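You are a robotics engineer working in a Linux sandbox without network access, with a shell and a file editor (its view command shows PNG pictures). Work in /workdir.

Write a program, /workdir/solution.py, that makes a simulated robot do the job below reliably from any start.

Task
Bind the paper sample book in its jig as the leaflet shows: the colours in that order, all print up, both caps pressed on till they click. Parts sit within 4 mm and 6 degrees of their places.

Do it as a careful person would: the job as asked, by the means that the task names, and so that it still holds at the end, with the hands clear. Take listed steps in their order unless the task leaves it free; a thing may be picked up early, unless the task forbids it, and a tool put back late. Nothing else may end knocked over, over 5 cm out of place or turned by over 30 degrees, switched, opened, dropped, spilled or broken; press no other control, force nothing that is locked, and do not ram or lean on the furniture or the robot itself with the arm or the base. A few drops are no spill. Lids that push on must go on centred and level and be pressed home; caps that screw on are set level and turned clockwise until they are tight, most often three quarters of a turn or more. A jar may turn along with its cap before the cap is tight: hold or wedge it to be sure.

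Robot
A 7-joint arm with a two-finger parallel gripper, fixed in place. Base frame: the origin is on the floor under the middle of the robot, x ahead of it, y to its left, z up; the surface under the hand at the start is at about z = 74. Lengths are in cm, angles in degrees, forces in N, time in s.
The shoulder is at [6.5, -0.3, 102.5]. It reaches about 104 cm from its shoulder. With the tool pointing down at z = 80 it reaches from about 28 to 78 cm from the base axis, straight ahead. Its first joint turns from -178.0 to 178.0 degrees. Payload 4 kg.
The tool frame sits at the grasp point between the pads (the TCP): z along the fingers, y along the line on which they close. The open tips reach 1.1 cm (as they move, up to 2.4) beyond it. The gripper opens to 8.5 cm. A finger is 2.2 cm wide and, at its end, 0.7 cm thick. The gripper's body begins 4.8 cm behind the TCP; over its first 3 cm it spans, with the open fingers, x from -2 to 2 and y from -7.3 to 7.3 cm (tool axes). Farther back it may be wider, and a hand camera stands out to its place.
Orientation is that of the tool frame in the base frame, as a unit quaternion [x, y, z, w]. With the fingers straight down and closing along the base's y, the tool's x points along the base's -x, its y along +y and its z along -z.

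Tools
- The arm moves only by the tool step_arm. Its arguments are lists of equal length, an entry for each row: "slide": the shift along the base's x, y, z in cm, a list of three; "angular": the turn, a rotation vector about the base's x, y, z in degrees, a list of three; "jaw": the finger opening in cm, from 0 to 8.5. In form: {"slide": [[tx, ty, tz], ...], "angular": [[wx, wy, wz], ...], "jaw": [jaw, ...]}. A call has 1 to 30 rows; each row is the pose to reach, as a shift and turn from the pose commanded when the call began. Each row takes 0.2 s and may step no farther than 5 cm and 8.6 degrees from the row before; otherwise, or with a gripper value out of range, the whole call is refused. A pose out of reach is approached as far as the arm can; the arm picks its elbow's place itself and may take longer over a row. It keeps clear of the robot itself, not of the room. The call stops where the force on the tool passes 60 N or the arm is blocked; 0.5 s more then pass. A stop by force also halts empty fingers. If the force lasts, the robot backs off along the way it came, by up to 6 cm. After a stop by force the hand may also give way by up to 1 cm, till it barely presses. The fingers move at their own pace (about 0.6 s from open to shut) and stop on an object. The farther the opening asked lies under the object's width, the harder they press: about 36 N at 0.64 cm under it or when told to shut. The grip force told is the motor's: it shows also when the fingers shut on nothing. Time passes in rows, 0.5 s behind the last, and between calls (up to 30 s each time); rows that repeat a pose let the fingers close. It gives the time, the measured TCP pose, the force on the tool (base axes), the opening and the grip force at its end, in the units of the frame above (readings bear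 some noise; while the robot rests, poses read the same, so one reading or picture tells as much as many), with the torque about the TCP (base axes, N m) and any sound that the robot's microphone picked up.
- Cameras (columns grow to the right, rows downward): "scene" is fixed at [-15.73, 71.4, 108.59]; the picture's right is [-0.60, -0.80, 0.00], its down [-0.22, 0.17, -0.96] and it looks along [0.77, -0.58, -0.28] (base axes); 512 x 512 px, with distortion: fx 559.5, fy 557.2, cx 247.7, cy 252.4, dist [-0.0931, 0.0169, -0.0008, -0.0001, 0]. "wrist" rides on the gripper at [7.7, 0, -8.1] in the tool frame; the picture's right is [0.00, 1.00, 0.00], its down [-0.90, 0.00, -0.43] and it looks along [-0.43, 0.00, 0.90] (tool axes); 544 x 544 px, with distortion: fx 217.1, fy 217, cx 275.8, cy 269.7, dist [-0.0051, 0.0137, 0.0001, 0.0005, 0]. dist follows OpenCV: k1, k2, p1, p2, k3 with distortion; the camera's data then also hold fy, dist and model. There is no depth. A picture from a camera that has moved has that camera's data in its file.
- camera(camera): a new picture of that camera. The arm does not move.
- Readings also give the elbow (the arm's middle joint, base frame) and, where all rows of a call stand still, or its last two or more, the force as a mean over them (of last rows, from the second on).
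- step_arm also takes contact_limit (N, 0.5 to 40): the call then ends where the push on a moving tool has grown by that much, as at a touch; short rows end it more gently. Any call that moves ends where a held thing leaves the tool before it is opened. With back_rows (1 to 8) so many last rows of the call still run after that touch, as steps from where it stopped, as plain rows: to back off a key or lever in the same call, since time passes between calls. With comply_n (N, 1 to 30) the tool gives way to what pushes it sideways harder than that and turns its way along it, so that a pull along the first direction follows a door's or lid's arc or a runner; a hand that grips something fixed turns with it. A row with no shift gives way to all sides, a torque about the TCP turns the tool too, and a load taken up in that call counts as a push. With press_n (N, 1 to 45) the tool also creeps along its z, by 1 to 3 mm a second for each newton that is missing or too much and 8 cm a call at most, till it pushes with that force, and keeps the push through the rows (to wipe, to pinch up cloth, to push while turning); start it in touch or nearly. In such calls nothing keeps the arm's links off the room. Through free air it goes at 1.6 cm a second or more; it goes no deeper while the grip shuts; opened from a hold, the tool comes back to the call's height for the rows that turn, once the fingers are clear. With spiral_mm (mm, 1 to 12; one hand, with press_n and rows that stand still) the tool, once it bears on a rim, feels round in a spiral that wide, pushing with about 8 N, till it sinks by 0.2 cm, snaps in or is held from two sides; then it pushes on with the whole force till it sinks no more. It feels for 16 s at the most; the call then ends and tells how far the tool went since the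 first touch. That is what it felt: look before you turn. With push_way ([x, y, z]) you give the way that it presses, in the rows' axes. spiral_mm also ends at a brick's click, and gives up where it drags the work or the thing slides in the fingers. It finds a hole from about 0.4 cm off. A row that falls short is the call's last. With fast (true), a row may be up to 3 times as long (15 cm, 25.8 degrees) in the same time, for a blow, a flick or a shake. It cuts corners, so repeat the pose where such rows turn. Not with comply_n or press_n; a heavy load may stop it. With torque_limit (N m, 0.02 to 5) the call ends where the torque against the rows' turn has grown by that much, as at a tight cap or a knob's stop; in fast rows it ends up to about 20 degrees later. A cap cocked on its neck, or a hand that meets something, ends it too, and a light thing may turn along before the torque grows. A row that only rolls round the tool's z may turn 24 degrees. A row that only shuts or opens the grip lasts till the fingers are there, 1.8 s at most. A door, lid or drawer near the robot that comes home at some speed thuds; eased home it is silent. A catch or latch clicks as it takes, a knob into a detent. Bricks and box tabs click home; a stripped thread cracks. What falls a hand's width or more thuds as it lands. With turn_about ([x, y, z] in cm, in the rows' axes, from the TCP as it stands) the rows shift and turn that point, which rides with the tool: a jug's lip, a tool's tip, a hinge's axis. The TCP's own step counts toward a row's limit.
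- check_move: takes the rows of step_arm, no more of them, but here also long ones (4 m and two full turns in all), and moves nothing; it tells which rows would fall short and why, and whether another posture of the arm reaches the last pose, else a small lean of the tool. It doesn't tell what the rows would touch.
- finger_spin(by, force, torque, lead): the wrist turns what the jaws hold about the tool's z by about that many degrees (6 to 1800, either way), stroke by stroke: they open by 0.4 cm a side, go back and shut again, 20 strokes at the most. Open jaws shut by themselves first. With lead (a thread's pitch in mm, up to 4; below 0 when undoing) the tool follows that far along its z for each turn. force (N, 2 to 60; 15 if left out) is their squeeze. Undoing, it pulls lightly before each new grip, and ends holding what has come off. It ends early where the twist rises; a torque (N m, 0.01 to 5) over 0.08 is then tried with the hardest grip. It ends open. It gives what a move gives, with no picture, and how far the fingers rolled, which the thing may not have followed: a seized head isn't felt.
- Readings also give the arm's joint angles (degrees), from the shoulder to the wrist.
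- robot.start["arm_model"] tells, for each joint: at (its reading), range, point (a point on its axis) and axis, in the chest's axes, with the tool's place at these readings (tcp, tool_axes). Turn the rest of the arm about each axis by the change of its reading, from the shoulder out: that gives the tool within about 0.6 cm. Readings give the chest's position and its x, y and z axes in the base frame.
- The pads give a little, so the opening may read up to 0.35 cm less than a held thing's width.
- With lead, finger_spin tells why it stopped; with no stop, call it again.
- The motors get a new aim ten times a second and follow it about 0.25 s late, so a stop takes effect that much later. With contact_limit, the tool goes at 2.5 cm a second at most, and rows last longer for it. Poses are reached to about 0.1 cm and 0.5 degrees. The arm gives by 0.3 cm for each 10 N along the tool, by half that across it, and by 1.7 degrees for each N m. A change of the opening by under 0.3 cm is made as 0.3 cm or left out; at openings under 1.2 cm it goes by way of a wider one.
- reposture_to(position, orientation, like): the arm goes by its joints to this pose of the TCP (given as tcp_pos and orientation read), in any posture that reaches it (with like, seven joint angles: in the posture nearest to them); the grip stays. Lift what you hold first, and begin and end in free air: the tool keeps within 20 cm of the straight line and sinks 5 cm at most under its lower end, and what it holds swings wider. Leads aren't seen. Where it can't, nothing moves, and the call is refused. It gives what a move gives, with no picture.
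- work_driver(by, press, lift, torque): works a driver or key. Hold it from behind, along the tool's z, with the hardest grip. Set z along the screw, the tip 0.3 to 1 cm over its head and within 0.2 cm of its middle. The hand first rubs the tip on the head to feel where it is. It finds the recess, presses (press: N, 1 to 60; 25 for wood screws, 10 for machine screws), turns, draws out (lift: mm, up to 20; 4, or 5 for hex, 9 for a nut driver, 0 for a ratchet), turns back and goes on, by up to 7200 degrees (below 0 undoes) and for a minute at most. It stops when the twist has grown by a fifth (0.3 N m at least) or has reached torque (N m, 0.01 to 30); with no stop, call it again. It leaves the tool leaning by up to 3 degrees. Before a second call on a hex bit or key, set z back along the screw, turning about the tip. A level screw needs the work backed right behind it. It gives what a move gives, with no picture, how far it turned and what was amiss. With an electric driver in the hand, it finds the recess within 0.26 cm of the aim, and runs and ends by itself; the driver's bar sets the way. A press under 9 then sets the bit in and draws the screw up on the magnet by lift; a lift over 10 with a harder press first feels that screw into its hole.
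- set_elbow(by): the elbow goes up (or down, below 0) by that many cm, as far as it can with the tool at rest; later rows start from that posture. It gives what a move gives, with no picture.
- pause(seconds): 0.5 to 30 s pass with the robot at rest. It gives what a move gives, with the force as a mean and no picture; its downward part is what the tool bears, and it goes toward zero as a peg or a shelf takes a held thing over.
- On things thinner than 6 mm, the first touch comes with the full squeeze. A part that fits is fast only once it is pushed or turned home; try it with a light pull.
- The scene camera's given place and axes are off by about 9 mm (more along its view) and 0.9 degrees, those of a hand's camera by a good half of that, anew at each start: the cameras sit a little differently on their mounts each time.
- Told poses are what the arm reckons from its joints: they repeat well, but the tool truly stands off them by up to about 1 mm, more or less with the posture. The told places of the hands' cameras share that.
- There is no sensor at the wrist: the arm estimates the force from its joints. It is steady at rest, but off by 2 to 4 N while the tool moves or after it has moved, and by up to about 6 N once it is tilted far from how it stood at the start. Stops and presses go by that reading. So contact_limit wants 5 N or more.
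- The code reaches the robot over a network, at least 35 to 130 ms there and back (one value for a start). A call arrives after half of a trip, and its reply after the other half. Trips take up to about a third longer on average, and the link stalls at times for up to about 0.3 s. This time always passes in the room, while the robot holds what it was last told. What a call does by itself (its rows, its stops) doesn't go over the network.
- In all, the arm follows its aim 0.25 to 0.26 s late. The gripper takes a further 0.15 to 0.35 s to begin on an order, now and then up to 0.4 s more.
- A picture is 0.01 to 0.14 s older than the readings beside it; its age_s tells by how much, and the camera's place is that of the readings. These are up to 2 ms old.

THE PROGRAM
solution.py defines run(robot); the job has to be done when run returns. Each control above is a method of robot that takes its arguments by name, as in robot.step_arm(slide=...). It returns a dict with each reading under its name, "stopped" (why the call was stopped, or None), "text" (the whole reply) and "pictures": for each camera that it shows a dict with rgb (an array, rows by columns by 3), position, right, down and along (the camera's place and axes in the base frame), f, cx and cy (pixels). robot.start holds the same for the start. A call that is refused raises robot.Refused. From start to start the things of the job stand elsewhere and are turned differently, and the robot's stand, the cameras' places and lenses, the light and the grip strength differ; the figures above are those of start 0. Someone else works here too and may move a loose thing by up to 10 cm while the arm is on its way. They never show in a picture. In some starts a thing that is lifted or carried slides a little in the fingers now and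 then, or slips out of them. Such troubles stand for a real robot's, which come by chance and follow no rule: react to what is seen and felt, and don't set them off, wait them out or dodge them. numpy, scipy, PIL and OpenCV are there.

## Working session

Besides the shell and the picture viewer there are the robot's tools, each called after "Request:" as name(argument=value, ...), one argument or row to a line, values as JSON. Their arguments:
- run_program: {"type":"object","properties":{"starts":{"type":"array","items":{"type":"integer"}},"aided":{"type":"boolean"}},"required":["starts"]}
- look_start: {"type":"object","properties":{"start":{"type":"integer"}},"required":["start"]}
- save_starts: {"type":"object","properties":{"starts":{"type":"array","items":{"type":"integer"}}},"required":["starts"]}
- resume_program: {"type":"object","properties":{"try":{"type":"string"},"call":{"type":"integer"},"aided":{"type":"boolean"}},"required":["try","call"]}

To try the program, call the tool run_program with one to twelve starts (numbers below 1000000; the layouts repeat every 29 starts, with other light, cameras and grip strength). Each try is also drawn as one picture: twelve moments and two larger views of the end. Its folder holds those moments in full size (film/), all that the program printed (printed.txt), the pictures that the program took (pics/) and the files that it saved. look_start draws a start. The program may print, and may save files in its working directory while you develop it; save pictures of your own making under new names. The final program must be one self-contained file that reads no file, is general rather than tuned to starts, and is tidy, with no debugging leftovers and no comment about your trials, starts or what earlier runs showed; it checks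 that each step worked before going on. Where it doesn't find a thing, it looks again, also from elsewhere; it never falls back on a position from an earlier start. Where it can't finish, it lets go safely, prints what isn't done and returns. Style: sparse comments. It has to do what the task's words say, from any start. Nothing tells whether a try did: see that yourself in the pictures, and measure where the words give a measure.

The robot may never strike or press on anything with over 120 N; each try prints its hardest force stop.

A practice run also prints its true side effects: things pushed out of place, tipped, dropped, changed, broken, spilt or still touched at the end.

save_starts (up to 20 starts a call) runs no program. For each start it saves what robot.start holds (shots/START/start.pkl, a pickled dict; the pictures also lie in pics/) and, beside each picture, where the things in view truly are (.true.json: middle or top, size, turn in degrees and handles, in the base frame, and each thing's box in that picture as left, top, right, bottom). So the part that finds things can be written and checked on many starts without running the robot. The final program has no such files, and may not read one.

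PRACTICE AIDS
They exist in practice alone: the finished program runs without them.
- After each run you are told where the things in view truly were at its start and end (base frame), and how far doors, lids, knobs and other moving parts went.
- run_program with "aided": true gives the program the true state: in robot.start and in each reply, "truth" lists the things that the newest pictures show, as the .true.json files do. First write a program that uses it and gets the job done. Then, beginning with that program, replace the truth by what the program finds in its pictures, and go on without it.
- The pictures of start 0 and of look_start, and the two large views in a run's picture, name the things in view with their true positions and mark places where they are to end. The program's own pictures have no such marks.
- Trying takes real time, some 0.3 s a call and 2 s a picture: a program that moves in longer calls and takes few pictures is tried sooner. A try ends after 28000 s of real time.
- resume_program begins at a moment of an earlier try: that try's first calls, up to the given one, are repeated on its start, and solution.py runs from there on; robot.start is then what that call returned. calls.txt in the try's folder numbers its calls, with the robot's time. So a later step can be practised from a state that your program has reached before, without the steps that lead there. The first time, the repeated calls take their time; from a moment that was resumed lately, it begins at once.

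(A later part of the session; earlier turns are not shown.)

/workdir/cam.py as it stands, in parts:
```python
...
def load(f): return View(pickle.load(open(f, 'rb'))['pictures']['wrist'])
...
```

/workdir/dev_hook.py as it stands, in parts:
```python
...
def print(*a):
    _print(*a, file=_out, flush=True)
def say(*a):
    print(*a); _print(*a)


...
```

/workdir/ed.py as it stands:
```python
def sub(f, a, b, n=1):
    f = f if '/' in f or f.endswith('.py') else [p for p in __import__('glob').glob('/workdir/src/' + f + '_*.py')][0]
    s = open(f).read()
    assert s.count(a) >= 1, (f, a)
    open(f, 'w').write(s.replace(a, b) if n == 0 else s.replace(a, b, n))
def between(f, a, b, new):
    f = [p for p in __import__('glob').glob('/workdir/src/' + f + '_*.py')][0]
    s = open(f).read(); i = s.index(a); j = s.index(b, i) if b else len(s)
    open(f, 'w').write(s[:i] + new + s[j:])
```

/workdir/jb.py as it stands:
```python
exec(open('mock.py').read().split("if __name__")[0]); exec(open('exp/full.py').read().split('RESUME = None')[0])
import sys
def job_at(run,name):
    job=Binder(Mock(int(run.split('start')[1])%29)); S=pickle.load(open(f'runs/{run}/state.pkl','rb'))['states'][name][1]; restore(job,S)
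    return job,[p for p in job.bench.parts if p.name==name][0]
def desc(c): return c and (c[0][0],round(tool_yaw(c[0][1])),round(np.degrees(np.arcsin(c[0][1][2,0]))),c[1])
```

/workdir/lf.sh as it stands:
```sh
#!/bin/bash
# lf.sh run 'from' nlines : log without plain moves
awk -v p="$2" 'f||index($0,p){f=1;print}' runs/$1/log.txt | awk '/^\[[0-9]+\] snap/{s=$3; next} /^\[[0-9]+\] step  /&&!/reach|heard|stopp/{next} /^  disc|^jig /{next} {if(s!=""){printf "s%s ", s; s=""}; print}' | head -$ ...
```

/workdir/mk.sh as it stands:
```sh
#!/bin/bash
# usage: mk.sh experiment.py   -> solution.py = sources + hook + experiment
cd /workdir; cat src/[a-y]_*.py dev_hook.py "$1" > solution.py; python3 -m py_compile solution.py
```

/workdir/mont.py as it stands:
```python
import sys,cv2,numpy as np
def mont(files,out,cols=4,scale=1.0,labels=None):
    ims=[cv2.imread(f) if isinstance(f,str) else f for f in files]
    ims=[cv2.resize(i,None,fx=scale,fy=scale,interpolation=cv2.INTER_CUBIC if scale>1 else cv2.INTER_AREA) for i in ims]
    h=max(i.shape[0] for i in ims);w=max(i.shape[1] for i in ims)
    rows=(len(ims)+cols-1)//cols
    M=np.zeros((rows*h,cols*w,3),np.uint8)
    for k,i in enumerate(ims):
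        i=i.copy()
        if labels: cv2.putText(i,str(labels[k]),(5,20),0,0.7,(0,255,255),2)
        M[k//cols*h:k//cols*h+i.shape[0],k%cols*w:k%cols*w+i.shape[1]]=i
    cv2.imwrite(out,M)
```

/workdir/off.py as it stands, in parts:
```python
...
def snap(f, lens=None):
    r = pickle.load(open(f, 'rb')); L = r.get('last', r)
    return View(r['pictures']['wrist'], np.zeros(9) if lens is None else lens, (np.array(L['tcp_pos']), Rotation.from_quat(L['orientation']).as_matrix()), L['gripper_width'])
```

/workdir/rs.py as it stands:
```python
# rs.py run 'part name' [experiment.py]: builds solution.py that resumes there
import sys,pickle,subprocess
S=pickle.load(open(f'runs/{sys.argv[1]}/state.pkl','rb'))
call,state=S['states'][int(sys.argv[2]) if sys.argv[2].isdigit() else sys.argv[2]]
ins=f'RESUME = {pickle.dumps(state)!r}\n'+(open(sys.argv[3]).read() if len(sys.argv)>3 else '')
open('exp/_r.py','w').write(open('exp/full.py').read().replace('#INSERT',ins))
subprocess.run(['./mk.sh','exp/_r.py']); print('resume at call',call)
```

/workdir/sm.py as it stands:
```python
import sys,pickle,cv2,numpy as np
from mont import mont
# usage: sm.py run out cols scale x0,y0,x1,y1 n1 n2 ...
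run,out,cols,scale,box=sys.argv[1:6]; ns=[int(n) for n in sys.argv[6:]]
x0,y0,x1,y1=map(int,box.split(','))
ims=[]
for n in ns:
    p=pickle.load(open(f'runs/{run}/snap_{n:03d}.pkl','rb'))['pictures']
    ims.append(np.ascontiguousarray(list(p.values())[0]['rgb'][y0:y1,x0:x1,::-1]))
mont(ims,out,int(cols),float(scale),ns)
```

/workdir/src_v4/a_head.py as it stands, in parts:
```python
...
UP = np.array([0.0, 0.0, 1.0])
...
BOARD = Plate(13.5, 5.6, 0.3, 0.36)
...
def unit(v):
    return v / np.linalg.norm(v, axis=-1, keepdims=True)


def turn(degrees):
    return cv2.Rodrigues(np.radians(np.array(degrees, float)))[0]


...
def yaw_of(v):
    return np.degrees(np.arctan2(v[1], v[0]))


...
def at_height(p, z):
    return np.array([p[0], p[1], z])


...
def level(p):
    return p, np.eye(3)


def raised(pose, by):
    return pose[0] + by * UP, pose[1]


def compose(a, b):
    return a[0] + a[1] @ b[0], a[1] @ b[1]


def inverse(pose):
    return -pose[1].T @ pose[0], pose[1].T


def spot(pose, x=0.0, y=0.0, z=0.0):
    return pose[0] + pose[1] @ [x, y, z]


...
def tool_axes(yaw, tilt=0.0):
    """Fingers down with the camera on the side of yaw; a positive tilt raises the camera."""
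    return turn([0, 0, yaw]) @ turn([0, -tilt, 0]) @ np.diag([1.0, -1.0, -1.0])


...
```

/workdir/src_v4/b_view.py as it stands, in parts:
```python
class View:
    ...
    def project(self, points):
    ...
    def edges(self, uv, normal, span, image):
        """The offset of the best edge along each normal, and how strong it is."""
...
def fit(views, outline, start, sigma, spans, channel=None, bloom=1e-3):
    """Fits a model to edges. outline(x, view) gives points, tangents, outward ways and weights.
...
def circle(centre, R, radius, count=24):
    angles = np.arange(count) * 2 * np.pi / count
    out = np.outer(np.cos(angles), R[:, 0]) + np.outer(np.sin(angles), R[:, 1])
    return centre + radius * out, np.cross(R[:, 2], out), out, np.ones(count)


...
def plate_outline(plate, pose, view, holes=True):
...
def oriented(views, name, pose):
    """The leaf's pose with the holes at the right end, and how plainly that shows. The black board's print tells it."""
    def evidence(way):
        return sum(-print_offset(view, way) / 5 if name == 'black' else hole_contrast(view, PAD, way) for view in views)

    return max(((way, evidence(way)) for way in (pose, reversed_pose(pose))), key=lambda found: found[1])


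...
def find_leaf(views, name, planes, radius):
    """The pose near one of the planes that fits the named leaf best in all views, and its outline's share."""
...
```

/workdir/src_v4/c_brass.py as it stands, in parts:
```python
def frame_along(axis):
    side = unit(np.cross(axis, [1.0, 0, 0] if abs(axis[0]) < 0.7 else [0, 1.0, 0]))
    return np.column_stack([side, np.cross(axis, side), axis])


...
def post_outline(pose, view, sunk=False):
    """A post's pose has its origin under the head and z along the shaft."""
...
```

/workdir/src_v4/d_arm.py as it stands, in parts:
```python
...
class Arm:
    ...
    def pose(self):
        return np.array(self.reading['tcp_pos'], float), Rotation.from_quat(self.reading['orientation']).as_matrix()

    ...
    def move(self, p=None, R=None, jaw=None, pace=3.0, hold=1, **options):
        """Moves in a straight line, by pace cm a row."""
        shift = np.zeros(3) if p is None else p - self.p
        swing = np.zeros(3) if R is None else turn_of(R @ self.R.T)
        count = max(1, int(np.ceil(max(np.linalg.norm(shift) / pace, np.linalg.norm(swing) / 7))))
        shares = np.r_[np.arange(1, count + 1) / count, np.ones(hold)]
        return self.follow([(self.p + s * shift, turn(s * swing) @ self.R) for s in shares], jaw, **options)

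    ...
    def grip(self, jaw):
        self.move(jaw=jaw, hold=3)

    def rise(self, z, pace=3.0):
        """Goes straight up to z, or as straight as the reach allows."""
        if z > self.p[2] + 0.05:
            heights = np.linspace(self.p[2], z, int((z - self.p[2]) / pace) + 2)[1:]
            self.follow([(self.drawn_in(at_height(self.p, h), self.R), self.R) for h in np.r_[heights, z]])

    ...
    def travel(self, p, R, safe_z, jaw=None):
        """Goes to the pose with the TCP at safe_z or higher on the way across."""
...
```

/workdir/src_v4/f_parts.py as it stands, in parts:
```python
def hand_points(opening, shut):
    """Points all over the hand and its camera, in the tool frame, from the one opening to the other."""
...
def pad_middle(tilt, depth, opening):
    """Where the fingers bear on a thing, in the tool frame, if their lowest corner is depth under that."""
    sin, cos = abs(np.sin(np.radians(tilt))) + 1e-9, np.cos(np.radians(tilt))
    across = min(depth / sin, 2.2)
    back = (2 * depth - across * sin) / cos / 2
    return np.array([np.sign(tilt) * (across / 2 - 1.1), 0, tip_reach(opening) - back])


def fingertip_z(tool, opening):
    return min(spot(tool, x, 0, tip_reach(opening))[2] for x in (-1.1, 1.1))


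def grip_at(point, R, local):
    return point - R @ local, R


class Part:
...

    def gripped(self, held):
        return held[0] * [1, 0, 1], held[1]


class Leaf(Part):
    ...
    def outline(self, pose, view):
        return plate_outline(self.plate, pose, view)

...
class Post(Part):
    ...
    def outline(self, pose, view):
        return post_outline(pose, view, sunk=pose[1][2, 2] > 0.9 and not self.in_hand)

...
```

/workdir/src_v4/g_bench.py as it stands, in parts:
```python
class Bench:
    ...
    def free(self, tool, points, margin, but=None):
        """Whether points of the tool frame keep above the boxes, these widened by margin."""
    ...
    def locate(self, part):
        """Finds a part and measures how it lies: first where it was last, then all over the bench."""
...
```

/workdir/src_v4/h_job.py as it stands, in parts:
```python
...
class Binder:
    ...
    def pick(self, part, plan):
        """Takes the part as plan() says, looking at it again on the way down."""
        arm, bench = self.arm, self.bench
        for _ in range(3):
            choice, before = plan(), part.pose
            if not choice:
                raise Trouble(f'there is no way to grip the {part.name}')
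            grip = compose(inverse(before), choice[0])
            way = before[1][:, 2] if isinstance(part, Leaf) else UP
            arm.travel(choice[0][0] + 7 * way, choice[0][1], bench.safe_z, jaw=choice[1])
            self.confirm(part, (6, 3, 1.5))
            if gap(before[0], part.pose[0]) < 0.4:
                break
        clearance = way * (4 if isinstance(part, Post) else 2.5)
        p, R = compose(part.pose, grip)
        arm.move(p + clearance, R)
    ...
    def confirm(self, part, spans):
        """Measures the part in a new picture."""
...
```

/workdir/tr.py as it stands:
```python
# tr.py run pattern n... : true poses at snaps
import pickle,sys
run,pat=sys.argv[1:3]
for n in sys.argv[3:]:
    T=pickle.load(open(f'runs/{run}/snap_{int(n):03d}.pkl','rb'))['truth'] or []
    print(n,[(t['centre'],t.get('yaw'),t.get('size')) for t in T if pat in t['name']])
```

```bash
cd /workdir && ./lf.sh 026_start23 '=== begin grey' 22 200; echo; ./lf.sh 026_start50 'black: it slipped' 22 200;  echo; ./lf.sh 026_start39 '=== begin second post' 50 200
```

```text
=== begin grey 120
s39 confirm grey [30.56 25.42 76.06] [ 0.01 -0.02 -0.11] [-0.57 -0.14  0.26] 0.97
s40 confirm grey [30.56 25.43 76.1 ] [0.   0.01 0.04] [ 0.26  0.07 -0.04] 0.95
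[128] {cl: 8} 217.1 [30.53, 25.4, 77.42] yaw 135.2 tilt -0.6 F [0.1, 2.5, 2.6] w 7.25 0.0 q35,27  
s41 held grey [0.04 0.04 1.29] [ 0.02  0.04 -0.05] [-0.32  0.15  0.03] 0.96
[133]  225.8 [47.53, 15.22, 88.5] yaw 58.3 tilt -0.5 F [-1.4, 0.7, 1.0] w 4.81 0.9 q10,51 stopped in row 12: the held thing left the tool; the commanded pose is now the measured on 
grey: it slipped out of the fingers
s44 socket 0 0.98 [-0.01  0.   -0.  ] True
socket 1 0.97 [ 0.03 -0.01 -0.  ] True
hang grey [0.38 0.35 0.33 0.3  0.34 0.37 0.32 0.38 0.33 0.41 0.34 0.34 0.34 0.31 0.31 0.36 0.32 0.31 0.34 0.38 0.42 0.4  0.4 ] [ 0.04  0.03 -0.06] [-0.33  0.2   0.21]
=== begin grey 145
s47 leaf share grey 0.96 [42.75 18.51 75.48] [-0.03  0.03  1.  ]
s48 verified 0.91 ('grey', (0.10508932661748725))
s49 contrast grey 0.13415714 0.1729819
[164] {cl: 10} 280.1 [42.78, 18.51, 77.88] yaw 29.9 tilt 0.0 F [-0.7, 0.9, 2.3] w 0.0 29.2 q-45,41 STOP 9 
[168] {cl: 8} 285.4 [41.26, 18.54, 77.89] yaw 30.0 tilt 0.1 F [-2.1, -0.3, 0.9] w 0.0 29.0 q-45,39 STOP 4 
[172] {cl: 8} 290.8 [39.81, 18.51, 77.88] yaw 30.0 tilt 0.0 F [-0.7, 1.0, 3.3] w 0.0 29.7 q-45,37 STOP 4 
[176] {cl: 8} 296.0 [38.22, 18.5, 77.88] yaw 30.0 tilt 0.1 F [-0.2, 1.4, 2.2] w 0.0 28.4 q-45,35 STOP 4 
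s52 leaf share grey 0.75 [38.6  17.93 75.5 ] [ 0.   -0.01  1.  ]
s53 verified 0.58 ('grey', (0.08448091605277519))
s71 leaf share grey 0.8 [38.57 17.92 75.5 ] [-0. -0.  1.]
s72 verified 0.6 ('grey', (0.09331333090382143))

black: it slipped out of the fingers
s128 hang black [0.84 0.52 0.61] [-0.   -0.13 -0.29] [0.15 0.42 0.06]
=== begin black 533
s131 leaf share black 0.94 [56.03 29.58 75.47] [0.01 0.01 1.  ]
s132 verified 0.97 ('black', (0.16262356882946188))
s133 contrast black 0.65750974 0.6146655
s134 confirm black [56.03 29.6  75.43] [ 0.    0.02 -0.02] [ 0.4  -0.09  0.02] 0.99
s135 confirm black [56.05 29.61 75.42] [ 0.02  0.01 -0.01] [-0.21  0.13 -0.  ] 0.93
[555] {cl: 8} 844.0 [54.35, 30.64, 77.28] yaw -31.8 tilt -0.2 F [0.8, 0.4, -0.6] w 7.2 0.1 q0,50  
black: the fingers missed the black
s138 hang black [0.87 0.56 0.66] [ 0.   -0.12 -0.32] [ 0.09  0.1  -0.04]
=== begin black 564
s141 leaf share black 0.98 [56.02 29.56 75.5 ] [-0.   -0.02  1.  ]
s142 verified 0.98 ('black', (0.1782610008457577))
s143 contrast black 0.68119186 0.6146655
s144 confirm black [56.02 29.57 75.43] [-0.    0.01 -0.06] [-0.47  0.19  0.  ] 0.97
s145 confirm black [56.02 29.6  75.4 ] [-0.    0.03 -0.03] [-0.18  0.19  0.09] 0.93
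[586] {cl: 8} 890.1 [54.3, 30.6, 77.26] yaw -31.6 tilt -0.3 F [1.2, -0.7, -0.7] w 7.2 0.1 q-35,56  
black: the fingers missed the black
s148 hang black [0.87 0.59 0.64] [ 0.02 -0.11 -0.34] [0.19 0.38 0.08]
=== begin black 595
s151 leaf share black 0.98 [56.03 29.55 75.49] [-0.   -0.02  1.  ]

=== begin second post 86
s33 post shares [0.   0.91] [59.39  9.93 75.15] [ 0. -0.  1.]
s34 confirm second post [59.34  9.95 75.15] [-0.05  0.02  0.  ] [-0.34 -0.06  0.  ] 0.78
s35 confirm second post [59.35  9.95 75.15] [ 0.01  0.   -0.  ] [ 0.02 -0.   -0.  ] 0.73
[103] {cl: 8} 166.3 [59.37, 9.91, 82.33] yaw 10.4 tilt -0.3 F [2.3, 0.1, -1.4] w 2.57 0.0 q24,55  
s36 held second post [ 0.05 -0.04  7.2 ] [ 0.05 -0.04  0.  ] [-0.07  0.45  0.  ] 0.97
[111] {cl: 6} 178.5 [38.35, 27.74, 84.55] yaw 54.6 tilt -0.6 F [0.7, -0.1, -0.8] w 0.59 31.2 q31,49 STOP 9 
felt [-0.01 -0.03  0.04]
s37   searched 0.77 0.86
held second post [-0.31 -0.08  7.93] [-0.36 -0.04  0.69] [ 0.04 -2.9  -0.01] 0.86
[117] {cl: 6} 185.7 [40.44, 28.04, 84.5] yaw 54.3 tilt 2.2 F [3.3, 2.0, 0.4] w 0.59 31.5 q31,46 STOP 9 
insert [0. 0. 0.] -0.7427383031387649
s38 confirm second post [40.3  28.01 76.71] [-0.04 -0.04  0.  ] [-0.16 -0.2  -0.  ] 0.66
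=== done second post
=== begin grey 120
s39 confirm grey [30.43 39.64 76.13] [ 0.01 -0.03 -0.03] [-0.26 -0.32 -0.06] 0.92
s40 confirm grey [30.45 39.64 76.14] [ 0.02 -0.    0.  ] [-0.2   0.46  0.06] 0.96
[128] {cl: 8} 198.6 [30.43, 39.58, 77.5] yaw 134.8 tilt -0.2 F [1.3, -0.1, 1.2] w 7.21 0.0 q52,52  
s41 held grey [0.03 0.02 1.37] [ 0.    0.02 -0.02] [-0.42  0.11 -0.03] 0.98
s42   searched 0.77 0.77
held grey [0.03 0.06 1.37] [-0.01  0.04 -0.  ] [-0.32  0.01 -0.08] 0.77
[141] {cl: 6} 214.9 [46.27, 26.71, 86.02] yaw -174.8 tilt 0.3 F [1.4, 0.9, 0.1] w 5.59 32.1 q55,72 STOP 7 
lower 83.96701329805424 [0. 0. 0.] 0.3870070738260267
s43   searched 0.65 0.69
held grey [-0.01  0.08  1.43] [-0.04  0.02  0.07] [0.11 0.15 0.03] 0.65
s44   searched 0.78 0.78
held grey [-0.02  0.07  1.4 ] [-0.01 -0.02 -0.03] [ 0.02 -0.01  0.01] 0.78
[149] {cl: 6} 223.2 [46.23, 26.59, 86.04] yaw -174.7 tilt 0.2 F [2.0, 2.4, 1.8] w 5.59 32.2 q55,72 STOP 6 
lower 83.96701329805424 [0. 0. 0.] 0.3757559755314617
s45   searched 0.74 0.76
held grey [-0.02  0.1   1.4 ] [-0.    0.04  0.  ] [0.48 0.26 0.03] 0.74
s46 held grey [-0.01  0.08  1.39] [ 0.02 -0.02 -0.01] [-0.48 -0.21 -0.05] 0.81
[160] {cl: 6} 233.4 [46.34, 26.58, 86.1] yaw -174.7 tilt -0.6 F [1.8, -0.1, 2.9] w 5.59 31.6 q54,70 STOP 4 
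lower 83.96701329805424 [0.1 0.  0. ] 0.4395956918057635
s47   searched 0.76 0.76
held grey [-0.01  0.06  1.39] [-0.   -0.02 -0.01] [ 0.4  -0.01 -0.01] 0.76
s48   searched 0.79 0.8
held grey [-0.03  0.06  1.36] [-0.02  0.   -0.03] [-0.21  0.16 -0.02] 0.79
[168] {cl: 6} 241.6 [46.23, 26.6, 85.84] yaw -175.2 tilt 0.0 F [2.3, 2.7, 2.8] w 5.59 32.2 q54,70  
lower 83.96701329805424 [0.05 0.09 0.  ] 0.21659325295401288
s49   searched 0.72 0.73
held grey [-0.03  0.12  1.4 ] [0.01 0.06 0.05] [-0.2   1.24  0.1 ] 0.72
s50 held grey [-0.02  0.08  1.38] [ 0.01 -0.04 -0.03] [-0.03  0.45 -0.14] 0.86
[179] {cl: 6} 252.4 [46.11, 26.74, 85.95] yaw -174.2 tilt -1.7 F [0.1, -0.1, 0.5] w 5.59 31.7 q55,69 STOP 6 
lower 83.96701329805424 [-0.05  0.09  0.  ] 0.30828586705040095
s51 held grey [-0.03  0.08  1.32] [-0.02  0.   -0.05] [ 0.44  0.39 -0.07] 0.84
s52 held grey [-0.06  0.1   1.34] [-0.02  0.02  0.01] [-0.66  0.16 -0.  ] 0.91
[190] {cl: 6} 262.3 [46.0, 26.77, 85.85] yaw -172.6 tilt -2.6 F [0.0, 0.6, 6.1] w 5.59 32.2 q56,68  
lower 83.96701329805424 [-0.1  0.   0. ] 0.2497679687964478
s53 held grey [-0.02  0.08  1.33] [ 0.04 -0.02 -0.  ] [0.38 1.53 0.07] 0.86
```

```bash
cd /workdir && python3 tr.py 026_start39 'binding post' 30 31 36 37 38 42 43 50 56 60; grep -E '^  disc' runs/026_start39/log.txt | head -8; python3 sm.py 026_start39 v/a.png 4 1.0 150,170,400,420 37 38 42 43;  python3 sm.py 026_start23 v/b.png 4 0.46 0,0,544,544 48 51 53 72; python3 -c "
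import cv2,numpy as np
a,b=cv2.imread('v/a.png'),cv2.imread('v/b.png'); w=min(a.shape[1],b.shape[1])
cv2.imwrite('v/a.png',np.vstack([a[:,:w],b[:,:w]]))"; grep -E '^\[55[4-9]\]' runs/026_start50/log.txt | cut -c1-200; ./lf.sh 026_start39 'grey: the grey leaf' 22 200
```

```text
30 [([40.8, 24.7, 80.6], -26.0, [1.6, 1.6, 7.6]), ([59.5, 10.0, 79.0], -45.0, [1.6, 1.6, 7.6])]
31 [([40.8, 24.7, 80.6], -26.0, [1.6, 1.6, 7.6]), ([59.5, 10.0, 79.0], -45.0, [1.6, 1.6, 7.6])]
36 [([40.8, 24.7, 80.6], -26.0, [1.6, 1.6, 7.6]), ([38.3, 27.9, 83.1], -1.0, [1.6, 1.6, 7.6])]
37 [([40.8, 24.7, 80.6], -26.0, [1.6, 1.6, 7.6]), ([38.4, 27.8, 81.6], -1.0, [1.6, 1.6, 7.6])]
38 [([40.8, 24.7, 80.6], -26.0, [1.6, 1.6, 7.6]), ([38.0, 25.8, 77.7], -48.0, [1.6, 1.6, 7.6])]
42 [([40.8, 24.7, 80.6], -26.0, [1.6, 1.6, 7.6]), ([38.0, 25.8, 77.7], -48.0, [1.6, 1.6, 7.6])]
43 [([40.8, 24.7, 80.6], -26.0, [1.6, 1.6, 7.6]), ([38.0, 25.8, 77.7], -48.0, [1.6, 1.6, 7.6])]
50 [([40.8, 24.7, 80.6], -26.0, [1.6, 1.6, 7.6]), ([38.0, 25.8, 77.7], -48.0, [1.6, 1.6, 7.6])]
56 [([40.8, 24.7, 80.6], -26.0, [1.6, 1.6, 7.6]), ([38.0, 25.8, 77.7], -48.0, [1.6, 1.6, 7.6])]
60 [([40.8, 24.7, 80.6], -26.0, [1.6, 1.6, 7.6]), ([38.0, 25.8, 77.7], -48.0, [1.6, 1.6, 7.6])]
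  disc [-0.05 -0.03  0.  ] -0.009 0.16 1.0
  disc [ 0.27 -0.38  0.  ] -0.008 0.12 0.83
  disc [ 0.02 -0.03  0.  ] -0.01 0.18 1.0
  disc [ 0.05 -0.14  0.  ] -0.011 0.16 0.83
  disc [0.02 0.01 0.  ] -0.008 0.19 1.0
  disc [ 0.   -0.04  0.  ] -0.009 0.16 0.83
  disc [-0.01  0.    0.  ] -0.006 0.18 1.0
  disc [0.01 0.   0.  ] -0.007 0.16 0.88
[554] step  842.0 [54.39, 30.65, 79.82] yaw -31.8 tilt -0.3 F [0.2, -0.5, -1.1] M [0.04, -0.1, -0.14] w 7.2 0.1 q0,53  
[555] step {'contact_limit': 8} 844.0 [54.35, 30.64, 77.28] yaw -31.8 tilt -0.2 F [0.8, 0.4, -0.6] M [-0.15, 0.1, -0.05] w 7.2 0.1 q0,50  
[556] step  846.0 [54.46, 30.71, 77.61] yaw -31.9 tilt -0.2 F [-0.9, -1.5, 3.4] M [-0.02, -0.03, -0.16] w 4.81 0.7 q0,51  
[557] step  848.6 [54.45, 30.71, 77.62] yaw -31.8 tilt -0.3 F [0.2, -0.4, -1.8] M [-0.03, 0.0, -0.16] w 7.2 0.0 q0,51  
[558] step  850.4 [54.38, 30.67, 89.57] yaw -31.8 tilt -0.2 F [0.6, -0.3, -2.2] M [0.05, 0.2, -0.16] w 7.2 0.1 q0,66  
[559] step  852.6 [44.53, 24.16, 92.44] yaw -52.1 tilt 37.9 F [0.5, -0.6, -0.6] M [0.0, 0.18, -0.05] w 8.47 0.0 q26,61  
grey: the grey leaf does not go over the posts
[218] {cl: 6} 291.4 [30.28, 39.78, 77.45] yaw 134.8 tilt -5.4 F [0.9, 1.5, 0.7] w 5.59 32.8 q51,55 STOP 11 
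s60 socket 0 0.95 [0.03 0.01 0.  ] True
socket 1 0.34 [ 0.05  0.03 -0.  ] False
=== begin second post 231
s63 post shares [0.   0.68 0.68 0.64 0.61 0.53 0.53] [40.7  28.41 77.55] [-0.73 -0.68  0.03]
s64 confirm second post [40.69 28.43 77.55] [-0.01  0.02  0.  ] [ 0.09 -0.08  0.39] 0.65
s65 confirm second post [40.7  28.43 77.52] [ 0.01 -0.01 -0.03] [ 0.09 -0.09  0.1 ] 0.63
[250] {cl: 8} 342.0 [36.0, 23.88, 79.78] yaw 43.5 tilt 15.1 F [-1.2, 1.6, 1.4] w 2.65 0.0 q-8,3  
[256] {cl: 6} 354.5 [62.95, 2.84, 77.81] yaw 2.8 tilt 19.9 F [2.0, 0.8, 1.6] w 0.59 31.7 q-16,14 STOP 9 
s68 post shares [0.   0.54 0.57 0.55 0.57 0.58 0.23] [69.57  3.2  75.97] [-0.99 -0.03 -0.1 ]
s69 confirm second post [69.55  3.24 75.97] [-0.    0.07 -0.05] [ 0.01  0.   -0.17] 0.42
second post: the second post is not where it was
[275] repo  390.1 [53.91, 2.35, 107.97] yaw 3.0 tilt 0.2 F [2.4, 2.8, 1.1] w 2.59 0.0 q0,85  
s72 socket 0 0.91 [0.03 0.   0.  ] True
socket 1 0.24 [-0.01 -0.01 -0.  ] False
=== begin second post 284
s75 post shares [0.   0.58 0.58 0.58 0.58 0.58 0.27] [69.6   3.27 75.81] [-1.   -0.05 -0.08]
s76 confirm second post [69.57  3.18 75.92] [-0.    0.01 -0.1 ] [ 0.   -0.01 -0.01] 0.36
second post: the second post is not where it was
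[302] repo  438.2 [53.89, 2.35, 107.98] yaw 3.0 tilt 0.1 F [1.2, 1.9, -0.5] w 2.57 0.1 q0,85  
s79 socket 0 0.93 [-0.03  0.07  0.  ] True
```

View /workdir/v/a.png

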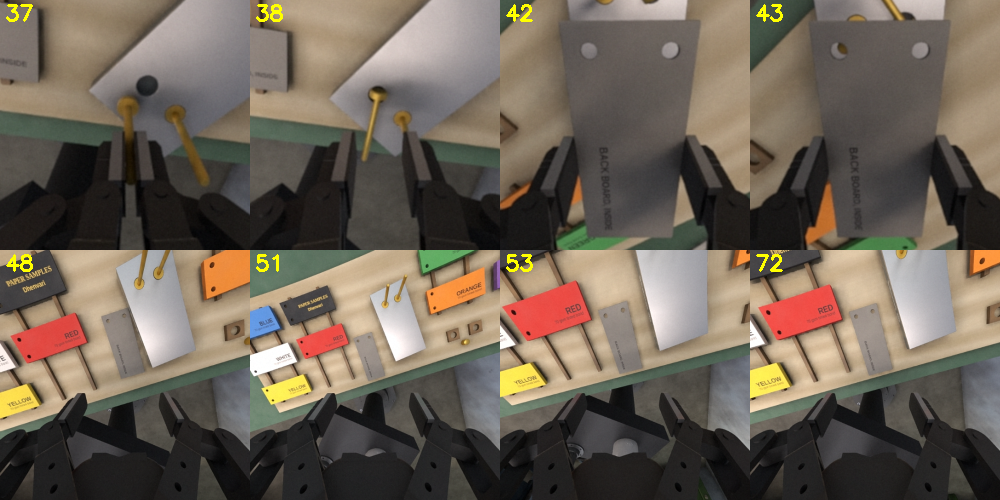

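```bash
cd /workdir && cat > exp/x4.py <<'E'
def EXPERIMENT(job):
    arm, bench = job.arm, job.bench
    leaf = bench.leaves[9]
    bench.locate(leaf)
    for below, squeeze, tilt in ((0.0, 5.35, 0), (0.12, 5.35, 0), (0.12, 4.8, 0), (0.25, 5.35, 0), (0.25, 4.8, 0), (0.4, 4.8, 0), (0.15, 5.35, 20), (0.15, 4.8, 20), (0.3, 5.1, 36)):
        top = bench.tray_z + 0.3
        R = tool_axes(yaw_of(leaf.pose[1][:, 0]) + 180, tilt)
        p, R = grip_at(at_height(spot(leaf.pose, -1), top), R, pad_middle(tilt, 0.3 + below, 5.6))
        p = p + (bench.tray_z - below - fingertip_z((p, R), 5.6)) * UP
        arm.travel(p + 4 * UP, R, p[2] + 4, jaw=7.2)
        job.confirm(leaf, (6, 3, 1.5))
        q = grip_at(spot(leaf.pose, -1), R, pad_middle(tilt, 0.3 + below, 5.6))[0]
        p = at_height(q, p[2])
        arm.move(p, pace=0.5)
        a = arm.pose[0][2] - p[2], arm.reading['contact_force'][2]
        arm.grip(squeeze)
        b = arm.opening, arm.pose[0][2] - p[2], arm.reading['contact_force'][2], arm.reading['grip_force']
        try:
            arm.rise(p[2] + 1.5, pace=0.7)
            c = arm.opening, arm.reading['grip_force']
            arm.move(p + (below + 0.15) * UP, pace=0.5)
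        except Trouble as t:
            c = str(t)
        arm.grip(7.2)
        arm.rise(p[2] + 4)
        say(below, squeeze, tilt, np.round(a, 2), np.round(b, 2), c)
E
python3 rs.py 026_start50 533 exp/x4.py
```

```text
resume at call 533
```

Request:
resume_program(
  try="026_start50",
  call=533,
  aided=true,
)

```text
start 50: the program ran to its end; ended at 962 s after 82 calls; force stops 0; side effects: none; picture: runs/027_start50/film.png
truly, at the start (base frame, cm): binding jig middle [53.5, 17.4, 76.3], turned 58.0 degrees; grey punched board middle [37.5, 32.6, 76.0], turned -45.0 degrees; purple sample pad middle [81.7, 1.8, 76.2], turned -45.0 degrees; blue sample pad middle [39.7, 57.3, 76.2], turned -45.0 degrees; green sample pad middle [77.1, 19.9, 76.2], turned -45.0 degrees; yellow sample pad middle [26.2, 43.9, 76.2], turned -45.0 degrees; orange sample pad middle [70.4, 13.2, 76.2], turned -45.0 degrees; red sample pad middle [44.3, 39.3, 76.2], turned -45.0 degrees; pink sample pad middle [88.5, 8.6, 76.2], turned -45.0 degrees; white sample pad middle [33.0, 50.6, 76.2], turned -45.0 degrees; black title board middle [51.0, 46.0, 76.0], turned -45.0 degrees; brass binding post middle [62.3, 7.1, 79.0], turned -45.0 degrees; brass binding post middle [66.5, 2.9, 79.0], turned -45.0 degrees; brass post cap middle [64.1, 11.2, 75.8], turned -133.0 degrees; brass post cap middle [77.4, -9.1, 75.8], turned 3.0 degrees; sample book board middle [57.3, 26.2, 74.9], turned -45.0 degrees
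truly, at the end (base frame, cm): binding jig middle [53.6, 17.5, 76.3], turned 58.0 degrees; grey punched board middle [53.7, 17.4, 77.6], turned 57.0 degrees; purple sample pad middle [53.7, 17.5, 78.1], turned 57.0 degrees; blue sample pad middle [53.8, 17.4, 78.8], turned 56.0 degrees; green sample pad middle [54.0, 17.3, 79.5], turned 54.0 degrees; yellow sample pad middle [54.1, 17.2, 80.2], turned 52.0 degrees; orange sample pad middle [54.4, 17.0, 80.9], turned 50.0 degrees; red sample pad middle [54.5, 16.9, 81.5], turned 49.0 degrees; pink sample pad middle [54.8, 16.6, 82.2], turned 45.0 degrees; white sample pad middle [54.9, 16.5, 82.9], turned 44.0 degrees; black title board middle [56.2, 29.9, 75.3], turned 152.0 degrees; brass post cap middle [77.5, -9.1, 75.8], turned 3.0 degrees; sample book board middle [57.4, 26.3, 74.9], turned -45.0 degrees; sample book leaflet middle [91.1, 42.1, 87.3], turned -51.0 degrees
0.0 5.35 0 [ 1.41 25.6 ] [ 5.72  1.96 32.5  15.2 ] (5.53, 6.7)
0.12 5.35 0 [ 1.51 25.3 ] [ 5.76  2.1  34.7  14.2 ] (5.6, 7.9)
0.12 4.8 0 [ 1.51 26.7 ] [ 5.17  2.23 34.1  13.9 ] (4.96, 7.5)
0.25 5.35 0 [ 1.58 27.9 ] [ 5.83  2.17 35.3  16.5 ] (5.64, 7.7)
0.25 4.8 0 [ 1.6 27.7] [ 5.24  2.33 38.8  16.  ] (5.04, 8.0)
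0.4 4.8 0 [ 1.7 29.7] [ 5.28  2.46 39.6  16.5 ] (5.07, 8.7)
0.15 5.35 20 [0.27 6.3 ] [ 5.53  0.29  4.6  18.2 ] it slipped out of the fingers
0.15 4.8 20 [0.2 3.1] [ 5.6   0.23  5.2  37.1 ] (5.6, 36.8)
0.3 5.1 36 [ 2.11 30.2 ] [ 5.17  0.95 12.7   0.5 ] (5.11, 0.0)
finished
```

```bash
cd /workdir && cat > exp/x4.py <<'E'
def EXPERIMENT(job):
    arm, bench = job.arm, job.bench
    leaf = bench.leaves[9]
    bench.locate(leaf)
    for below, squeeze, tilt in ((-0.06, 4.8, 0), (0.0, 5.35, 0), (0.1, 5.35, 0), (0.1, 4.8, 0), (0.2, 5.35, 0), (0.2, 4.8, 0), (0.3, 4.8, 0), (0.0, 4.8, 12), (0.12, 4.8, 12), (0.12, 4.8, 24)):
        top = bench.tray_z + 0.3
        R = tool_axes(yaw_of(leaf.pose[1][:, 0]), tilt)
        p, R = grip_at(at_height(spot(leaf.pose, -3), top), R, pad_middle(tilt, 0.3 + below, 5.6))
        p = p + (bench.tray_z - below - fingertip_z((p, R), 5.6)) * UP
        if not bench.free((p + 0.5 * UP, R), hand_points(7.2, 5.6), 0.3, but=leaf):
            say('blocked', tilt)
            continue
        arm.travel(p + 4 * UP, R, p[2] + 4 if arm.p[2] < p[2] + 5 else bench.safe_z, jaw=7.2)
        job.confirm(leaf, (6, 3, 1.5))
        q = grip_at(spot(leaf.pose, -3), R, pad_middle(tilt, 0.3 + below, 5.6))[0]
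        p = at_height(q, p[2])
        arm.move(p, pace=0.5)
        a = arm.pose[0][2] - p[2], arm.reading['contact_force'][2]
        arm.grip(squeeze)
        b = arm.opening, arm.pose[0][2] - p[2], arm.reading['contact_force'][2], arm.reading['grip_force']
        try:
            arm.rise(p[2] + 1.5, pace=0.7)
            c = arm.opening, arm.reading['grip_force']
            arm.move(p + (below + 0.15) * UP, pace=0.5)
        except Trouble as t:
            c = str(t)
        arm.grip(7.2)
        arm.rise(p[2] + 4)
        say(below, squeeze, tilt, np.round(a, 2), np.round(b, 2), c)
E
python3 rs.py 026_start50 533 exp/x4.py
```

```text
resume at call 533
```

Request:
resume_program(
  try="026_start50",
  call=533,
  aided=true,
)

```text
start 50: the program ran to its end; ended at 955 s after 94 calls; force stops 0; side effects: none; picture: runs/028_start50/film.png
truly, at the start (base frame, cm): binding jig middle [53.5, 17.4, 76.3], turned 58.0 degrees; grey punched board middle [37.5, 32.6, 76.0], turned -45.0 degrees; purple sample pad middle [81.7, 1.8, 76.2], turned -45.0 degrees; blue sample pad middle [39.7, 57.3, 76.2], turned -45.0 degrees; green sample pad middle [77.1, 19.9, 76.2], turned -45.0 degrees; yellow sample pad middle [26.2, 43.9, 76.2], turned -45.0 degrees; orange sample pad middle [70.4, 13.2, 76.2], turned -45.0 degrees; red sample pad middle [44.3, 39.3, 76.2], turned -45.0 degrees; pink sample pad middle [88.5, 8.6, 76.2], turned -45.0 degrees; white sample pad middle [33.0, 50.6, 76.2], turned -45.0 degrees; black title board middle [51.0, 46.0, 76.0], turned -45.0 degrees; brass binding post middle [62.3, 7.1, 79.0], turned -45.0 degrees; brass binding post middle [66.5, 2.9, 79.0], turned -45.0 degrees; brass post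 cap middle [64.1, 11.2, 75.8], turned -133.0 degrees; brass post cap middle [77.4, -9.1, 75.8], turned 3.0 degrees; sample book board middle [57.3, 26.2, 74.9], turned -45.0 degrees
truly, at the end (base frame, cm): binding jig middle [53.4, 17.4, 76.3], turned 58.0 degrees; grey punched board middle [53.4, 17.4, 77.5], turned 58.0 degrees; purple sample pad middle [53.4, 17.4, 78.0], turned 59.0 degrees; blue sample pad middle [53.4, 17.4, 78.7], turned 59.0 degrees; green sample pad middle [53.4, 17.4, 79.4], turned 59.0 degrees; yellow sample pad middle [53.4, 17.4, 80.1], turned 59.0 degrees; orange sample pad middle [53.5, 17.4, 80.8], turned 59.0 degrees; red sample pad middle [53.5, 17.4, 81.5], turned 58.0 degrees; pink sample pad middle [53.4, 17.4, 82.2], turned 59.0 degrees; white sample pad middle [53.5, 17.4, 82.9], turned 58.0 degrees; black title board middle [56.2, 29.6, 75.3], turned 154.0 degrees; brass binding post middle [49.1, 13.6, 80.6], turned -34.0 degrees; brass post cap middle [64.1, 11.2, 75.8], turned -133.0 degrees; brass post cap middle [77.4, -9.1, 75.8], turned 3.0 degrees; sample book board middle [57.3, 26.2, 74.9], turned -45.0 degrees; sample book leaflet middle [91.1, 42.1, 87.3], turned -51.0 degrees
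-0.06 4.8 0 [0.02 0.5 ] [4.48 0.38 4.7  1.  ] (4.81, 0.0)
0.0 5.35 0 [ 0.03 -0.1 ] [ 5.6 -0.  -0.7 17.4] (5.6, 17.5)
0.1 5.35 0 [-0.01  0.2 ] [ 5.64  0.07  1.5  17.1 ] (5.64, 17.4)
0.1 4.8 0 [-0.01  0.6 ] [ 5.6   0.05  2.2  37.2 ] (5.6, 36.9)
0.2 5.35 0 [-0.04  0.1 ] [ 5.6   0.16  2.2  18.3 ] (5.6, 17.8)
0.2 4.8 0 [-0.03 -0.3 ] [ 5.64  0.17  2.   36.9 ] (5.64, 37.1)
0.3 4.8 0 [-0.05  1.5 ] [ 5.6   0.26  3.7  37.4 ] (5.6, 37.2)
0.0 4.8 12 [0.01 0.1 ] [ 5.6   0.03  0.2  36.2 ] (5.6, 35.9)
0.12 4.8 12 [-0.02  0.7 ] [ 5.6   0.09  2.5  37.1 ] (5.6, 37.0)
0.12 4.8 24 [-0.02  1.8 ] [ 5.6   0.09  2.2  37.4 ] (5.6, 37.3)
finished
```

```bash
cd /workdir && python3 - <<'E'
from ed import *
sub('f',"""    def gripped(self, held):
        return held[0] * [1, 0, 1], held[1]
""","""    def firm(self, grip):
        return grip

    def gripped(self, held):
        return held[0] * [1, 0, 1], held[1]
""")
sub('f','''    def gripped(self, held):
        """The closing''','''    def firm(self, grip):
        """Fingertips that cannot get below the leaf have to bear on what it lies on, or they ride up over its edges."""
        return raised(grip, -0.22 * (fingertip_z(grip, self.width) > -self.plate.height))

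    def gripped(self, held):
        """The closing''')
sub('h',"grip = compose(inverse(before), choice[0])","grip = part.firm(compose(inverse(before), choice[0]))")
E
cat > ov.py <<'E'
def overlay(v,outline,centre,size=90,z=3,image=None):
    c=v.project(centre).astype(int); x0,y0=np.clip(c-size,0,544-2*size)
    src=v.rgb[...,::-1] if image is None else np.repeat(np.clip(image,0,255)[...,None],3,-1)
    im=cv2.resize(np.ascontiguousarray(src[y0:y0+2*size,x0:x0+2*size]).astype(np.uint8),None,fx=z,fy=z,interpolation=cv2.INTER_CUBIC)
    if outline is not None:
      for u,w in zip(v.project(outline[0]),outline[3]):
        if w>0: cv2.circle(im,tuple(((u+0.5-[x0,y0])*z).astype(int)),1,(255,0,255),-1)
    return im
def truth_at(run,k,pat): return [t for t in pickle.load(open(f'runs/{run}/snap_{k:03d}.pkl','rb'))['truth'] if pat in t['name']]
E
cat > t29.py <<'E'
exec(open('jb.py').read()); exec(open('ov.py').read())
run='026_start23'; job,leaf=job_at(run,'grey'); b=job.bench
views=[snap(f'runs/{run}/snap_{k:03d}.pkl',job.arm.lens) for k in (50,51,52,53)]
t=truth_at(run,53,'grey')[0]; print(t)
true=(np.array(t['centre'])+[0,0,0.2],turn([0,0,t['yaw']+180]))
it=iter([views[3]]); b.views_of=lambda *a: views[:3]; b.view_facing=lambda *a: views[3]
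leaf.tint=1
flat = [level(at_height(true[0], z + 0.6)) for z in (b.tray_z, b.tray_z + 1.4, b.book_z)]
pose,share=find_leaf(views[:3],'grey',flat,24); print(pose[0],yaw_of(pose[1][:,0]),share)
pose=oriented(views,'grey',pose)[0]
for v in views: print(leaf.fit([v],true,leaf.sway,(2,1.5))[1], leaf.fit([v],pose,leaf.sway,(2,1.5))[1])
cv2.imwrite('v/a.png',np.hstack([overlay(v,plate_outline(BOARD,pose,v),true[0],75,2) for v in views]))
run='026_start39'; S=pickle.load(open(f'runs/{run}/state.pkl','rb')); post=Post('p')
p=np.array([69.57,3.2,76.0]); pose=(p,frame_along(unit(np.array([-0.99,-0.04,-0.07]))))
vs=[snap(f'runs/{run}/snap_{k:03d}.pkl',S['lens']) for k in (67,69)]
ims=[]
for v in vs:
    q,s=post.fit([v],pose,post.sway,(6,3,1.5)); print(s,post.fit([v],pose,post.sway,(6,3,2))[1],q[0])
    ims+=[overlay(v,post_outline(q,v),spot(q,z=3.8),50,3),overlay(v,None,spot(q,z=3.8),50,3,v.brass)]
cv2.imwrite('v/a.png',np.vstack([cv2.imread('v/a.png'),np.hstack(ims)]))
E
python3 t29.py
```

```text
{'name': 'grey punched board', 'centre': [39.0, 18.6, 75.3], 'size': [13.5, 5.6, 0.3], 'yaw': -136.0, 'tilt': 0, 'foot_top_z': [75.2, 75.5]}
[38.6  17.93 75.5 ] 44.27595416726599 0.751021391855992
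0.943801652892562 0.5314099770932159
0.9391891891891891 0.6322321497105263
0.9743801652892561 0.5862949489561979
0.8445945945945946 0.563782517168973
0.6756720701853435 0.7964192254202707 [69.56  3.13 75.99]
0.3939393939393939 0.7272727272727273 [69.57  3.23 75.91]
```

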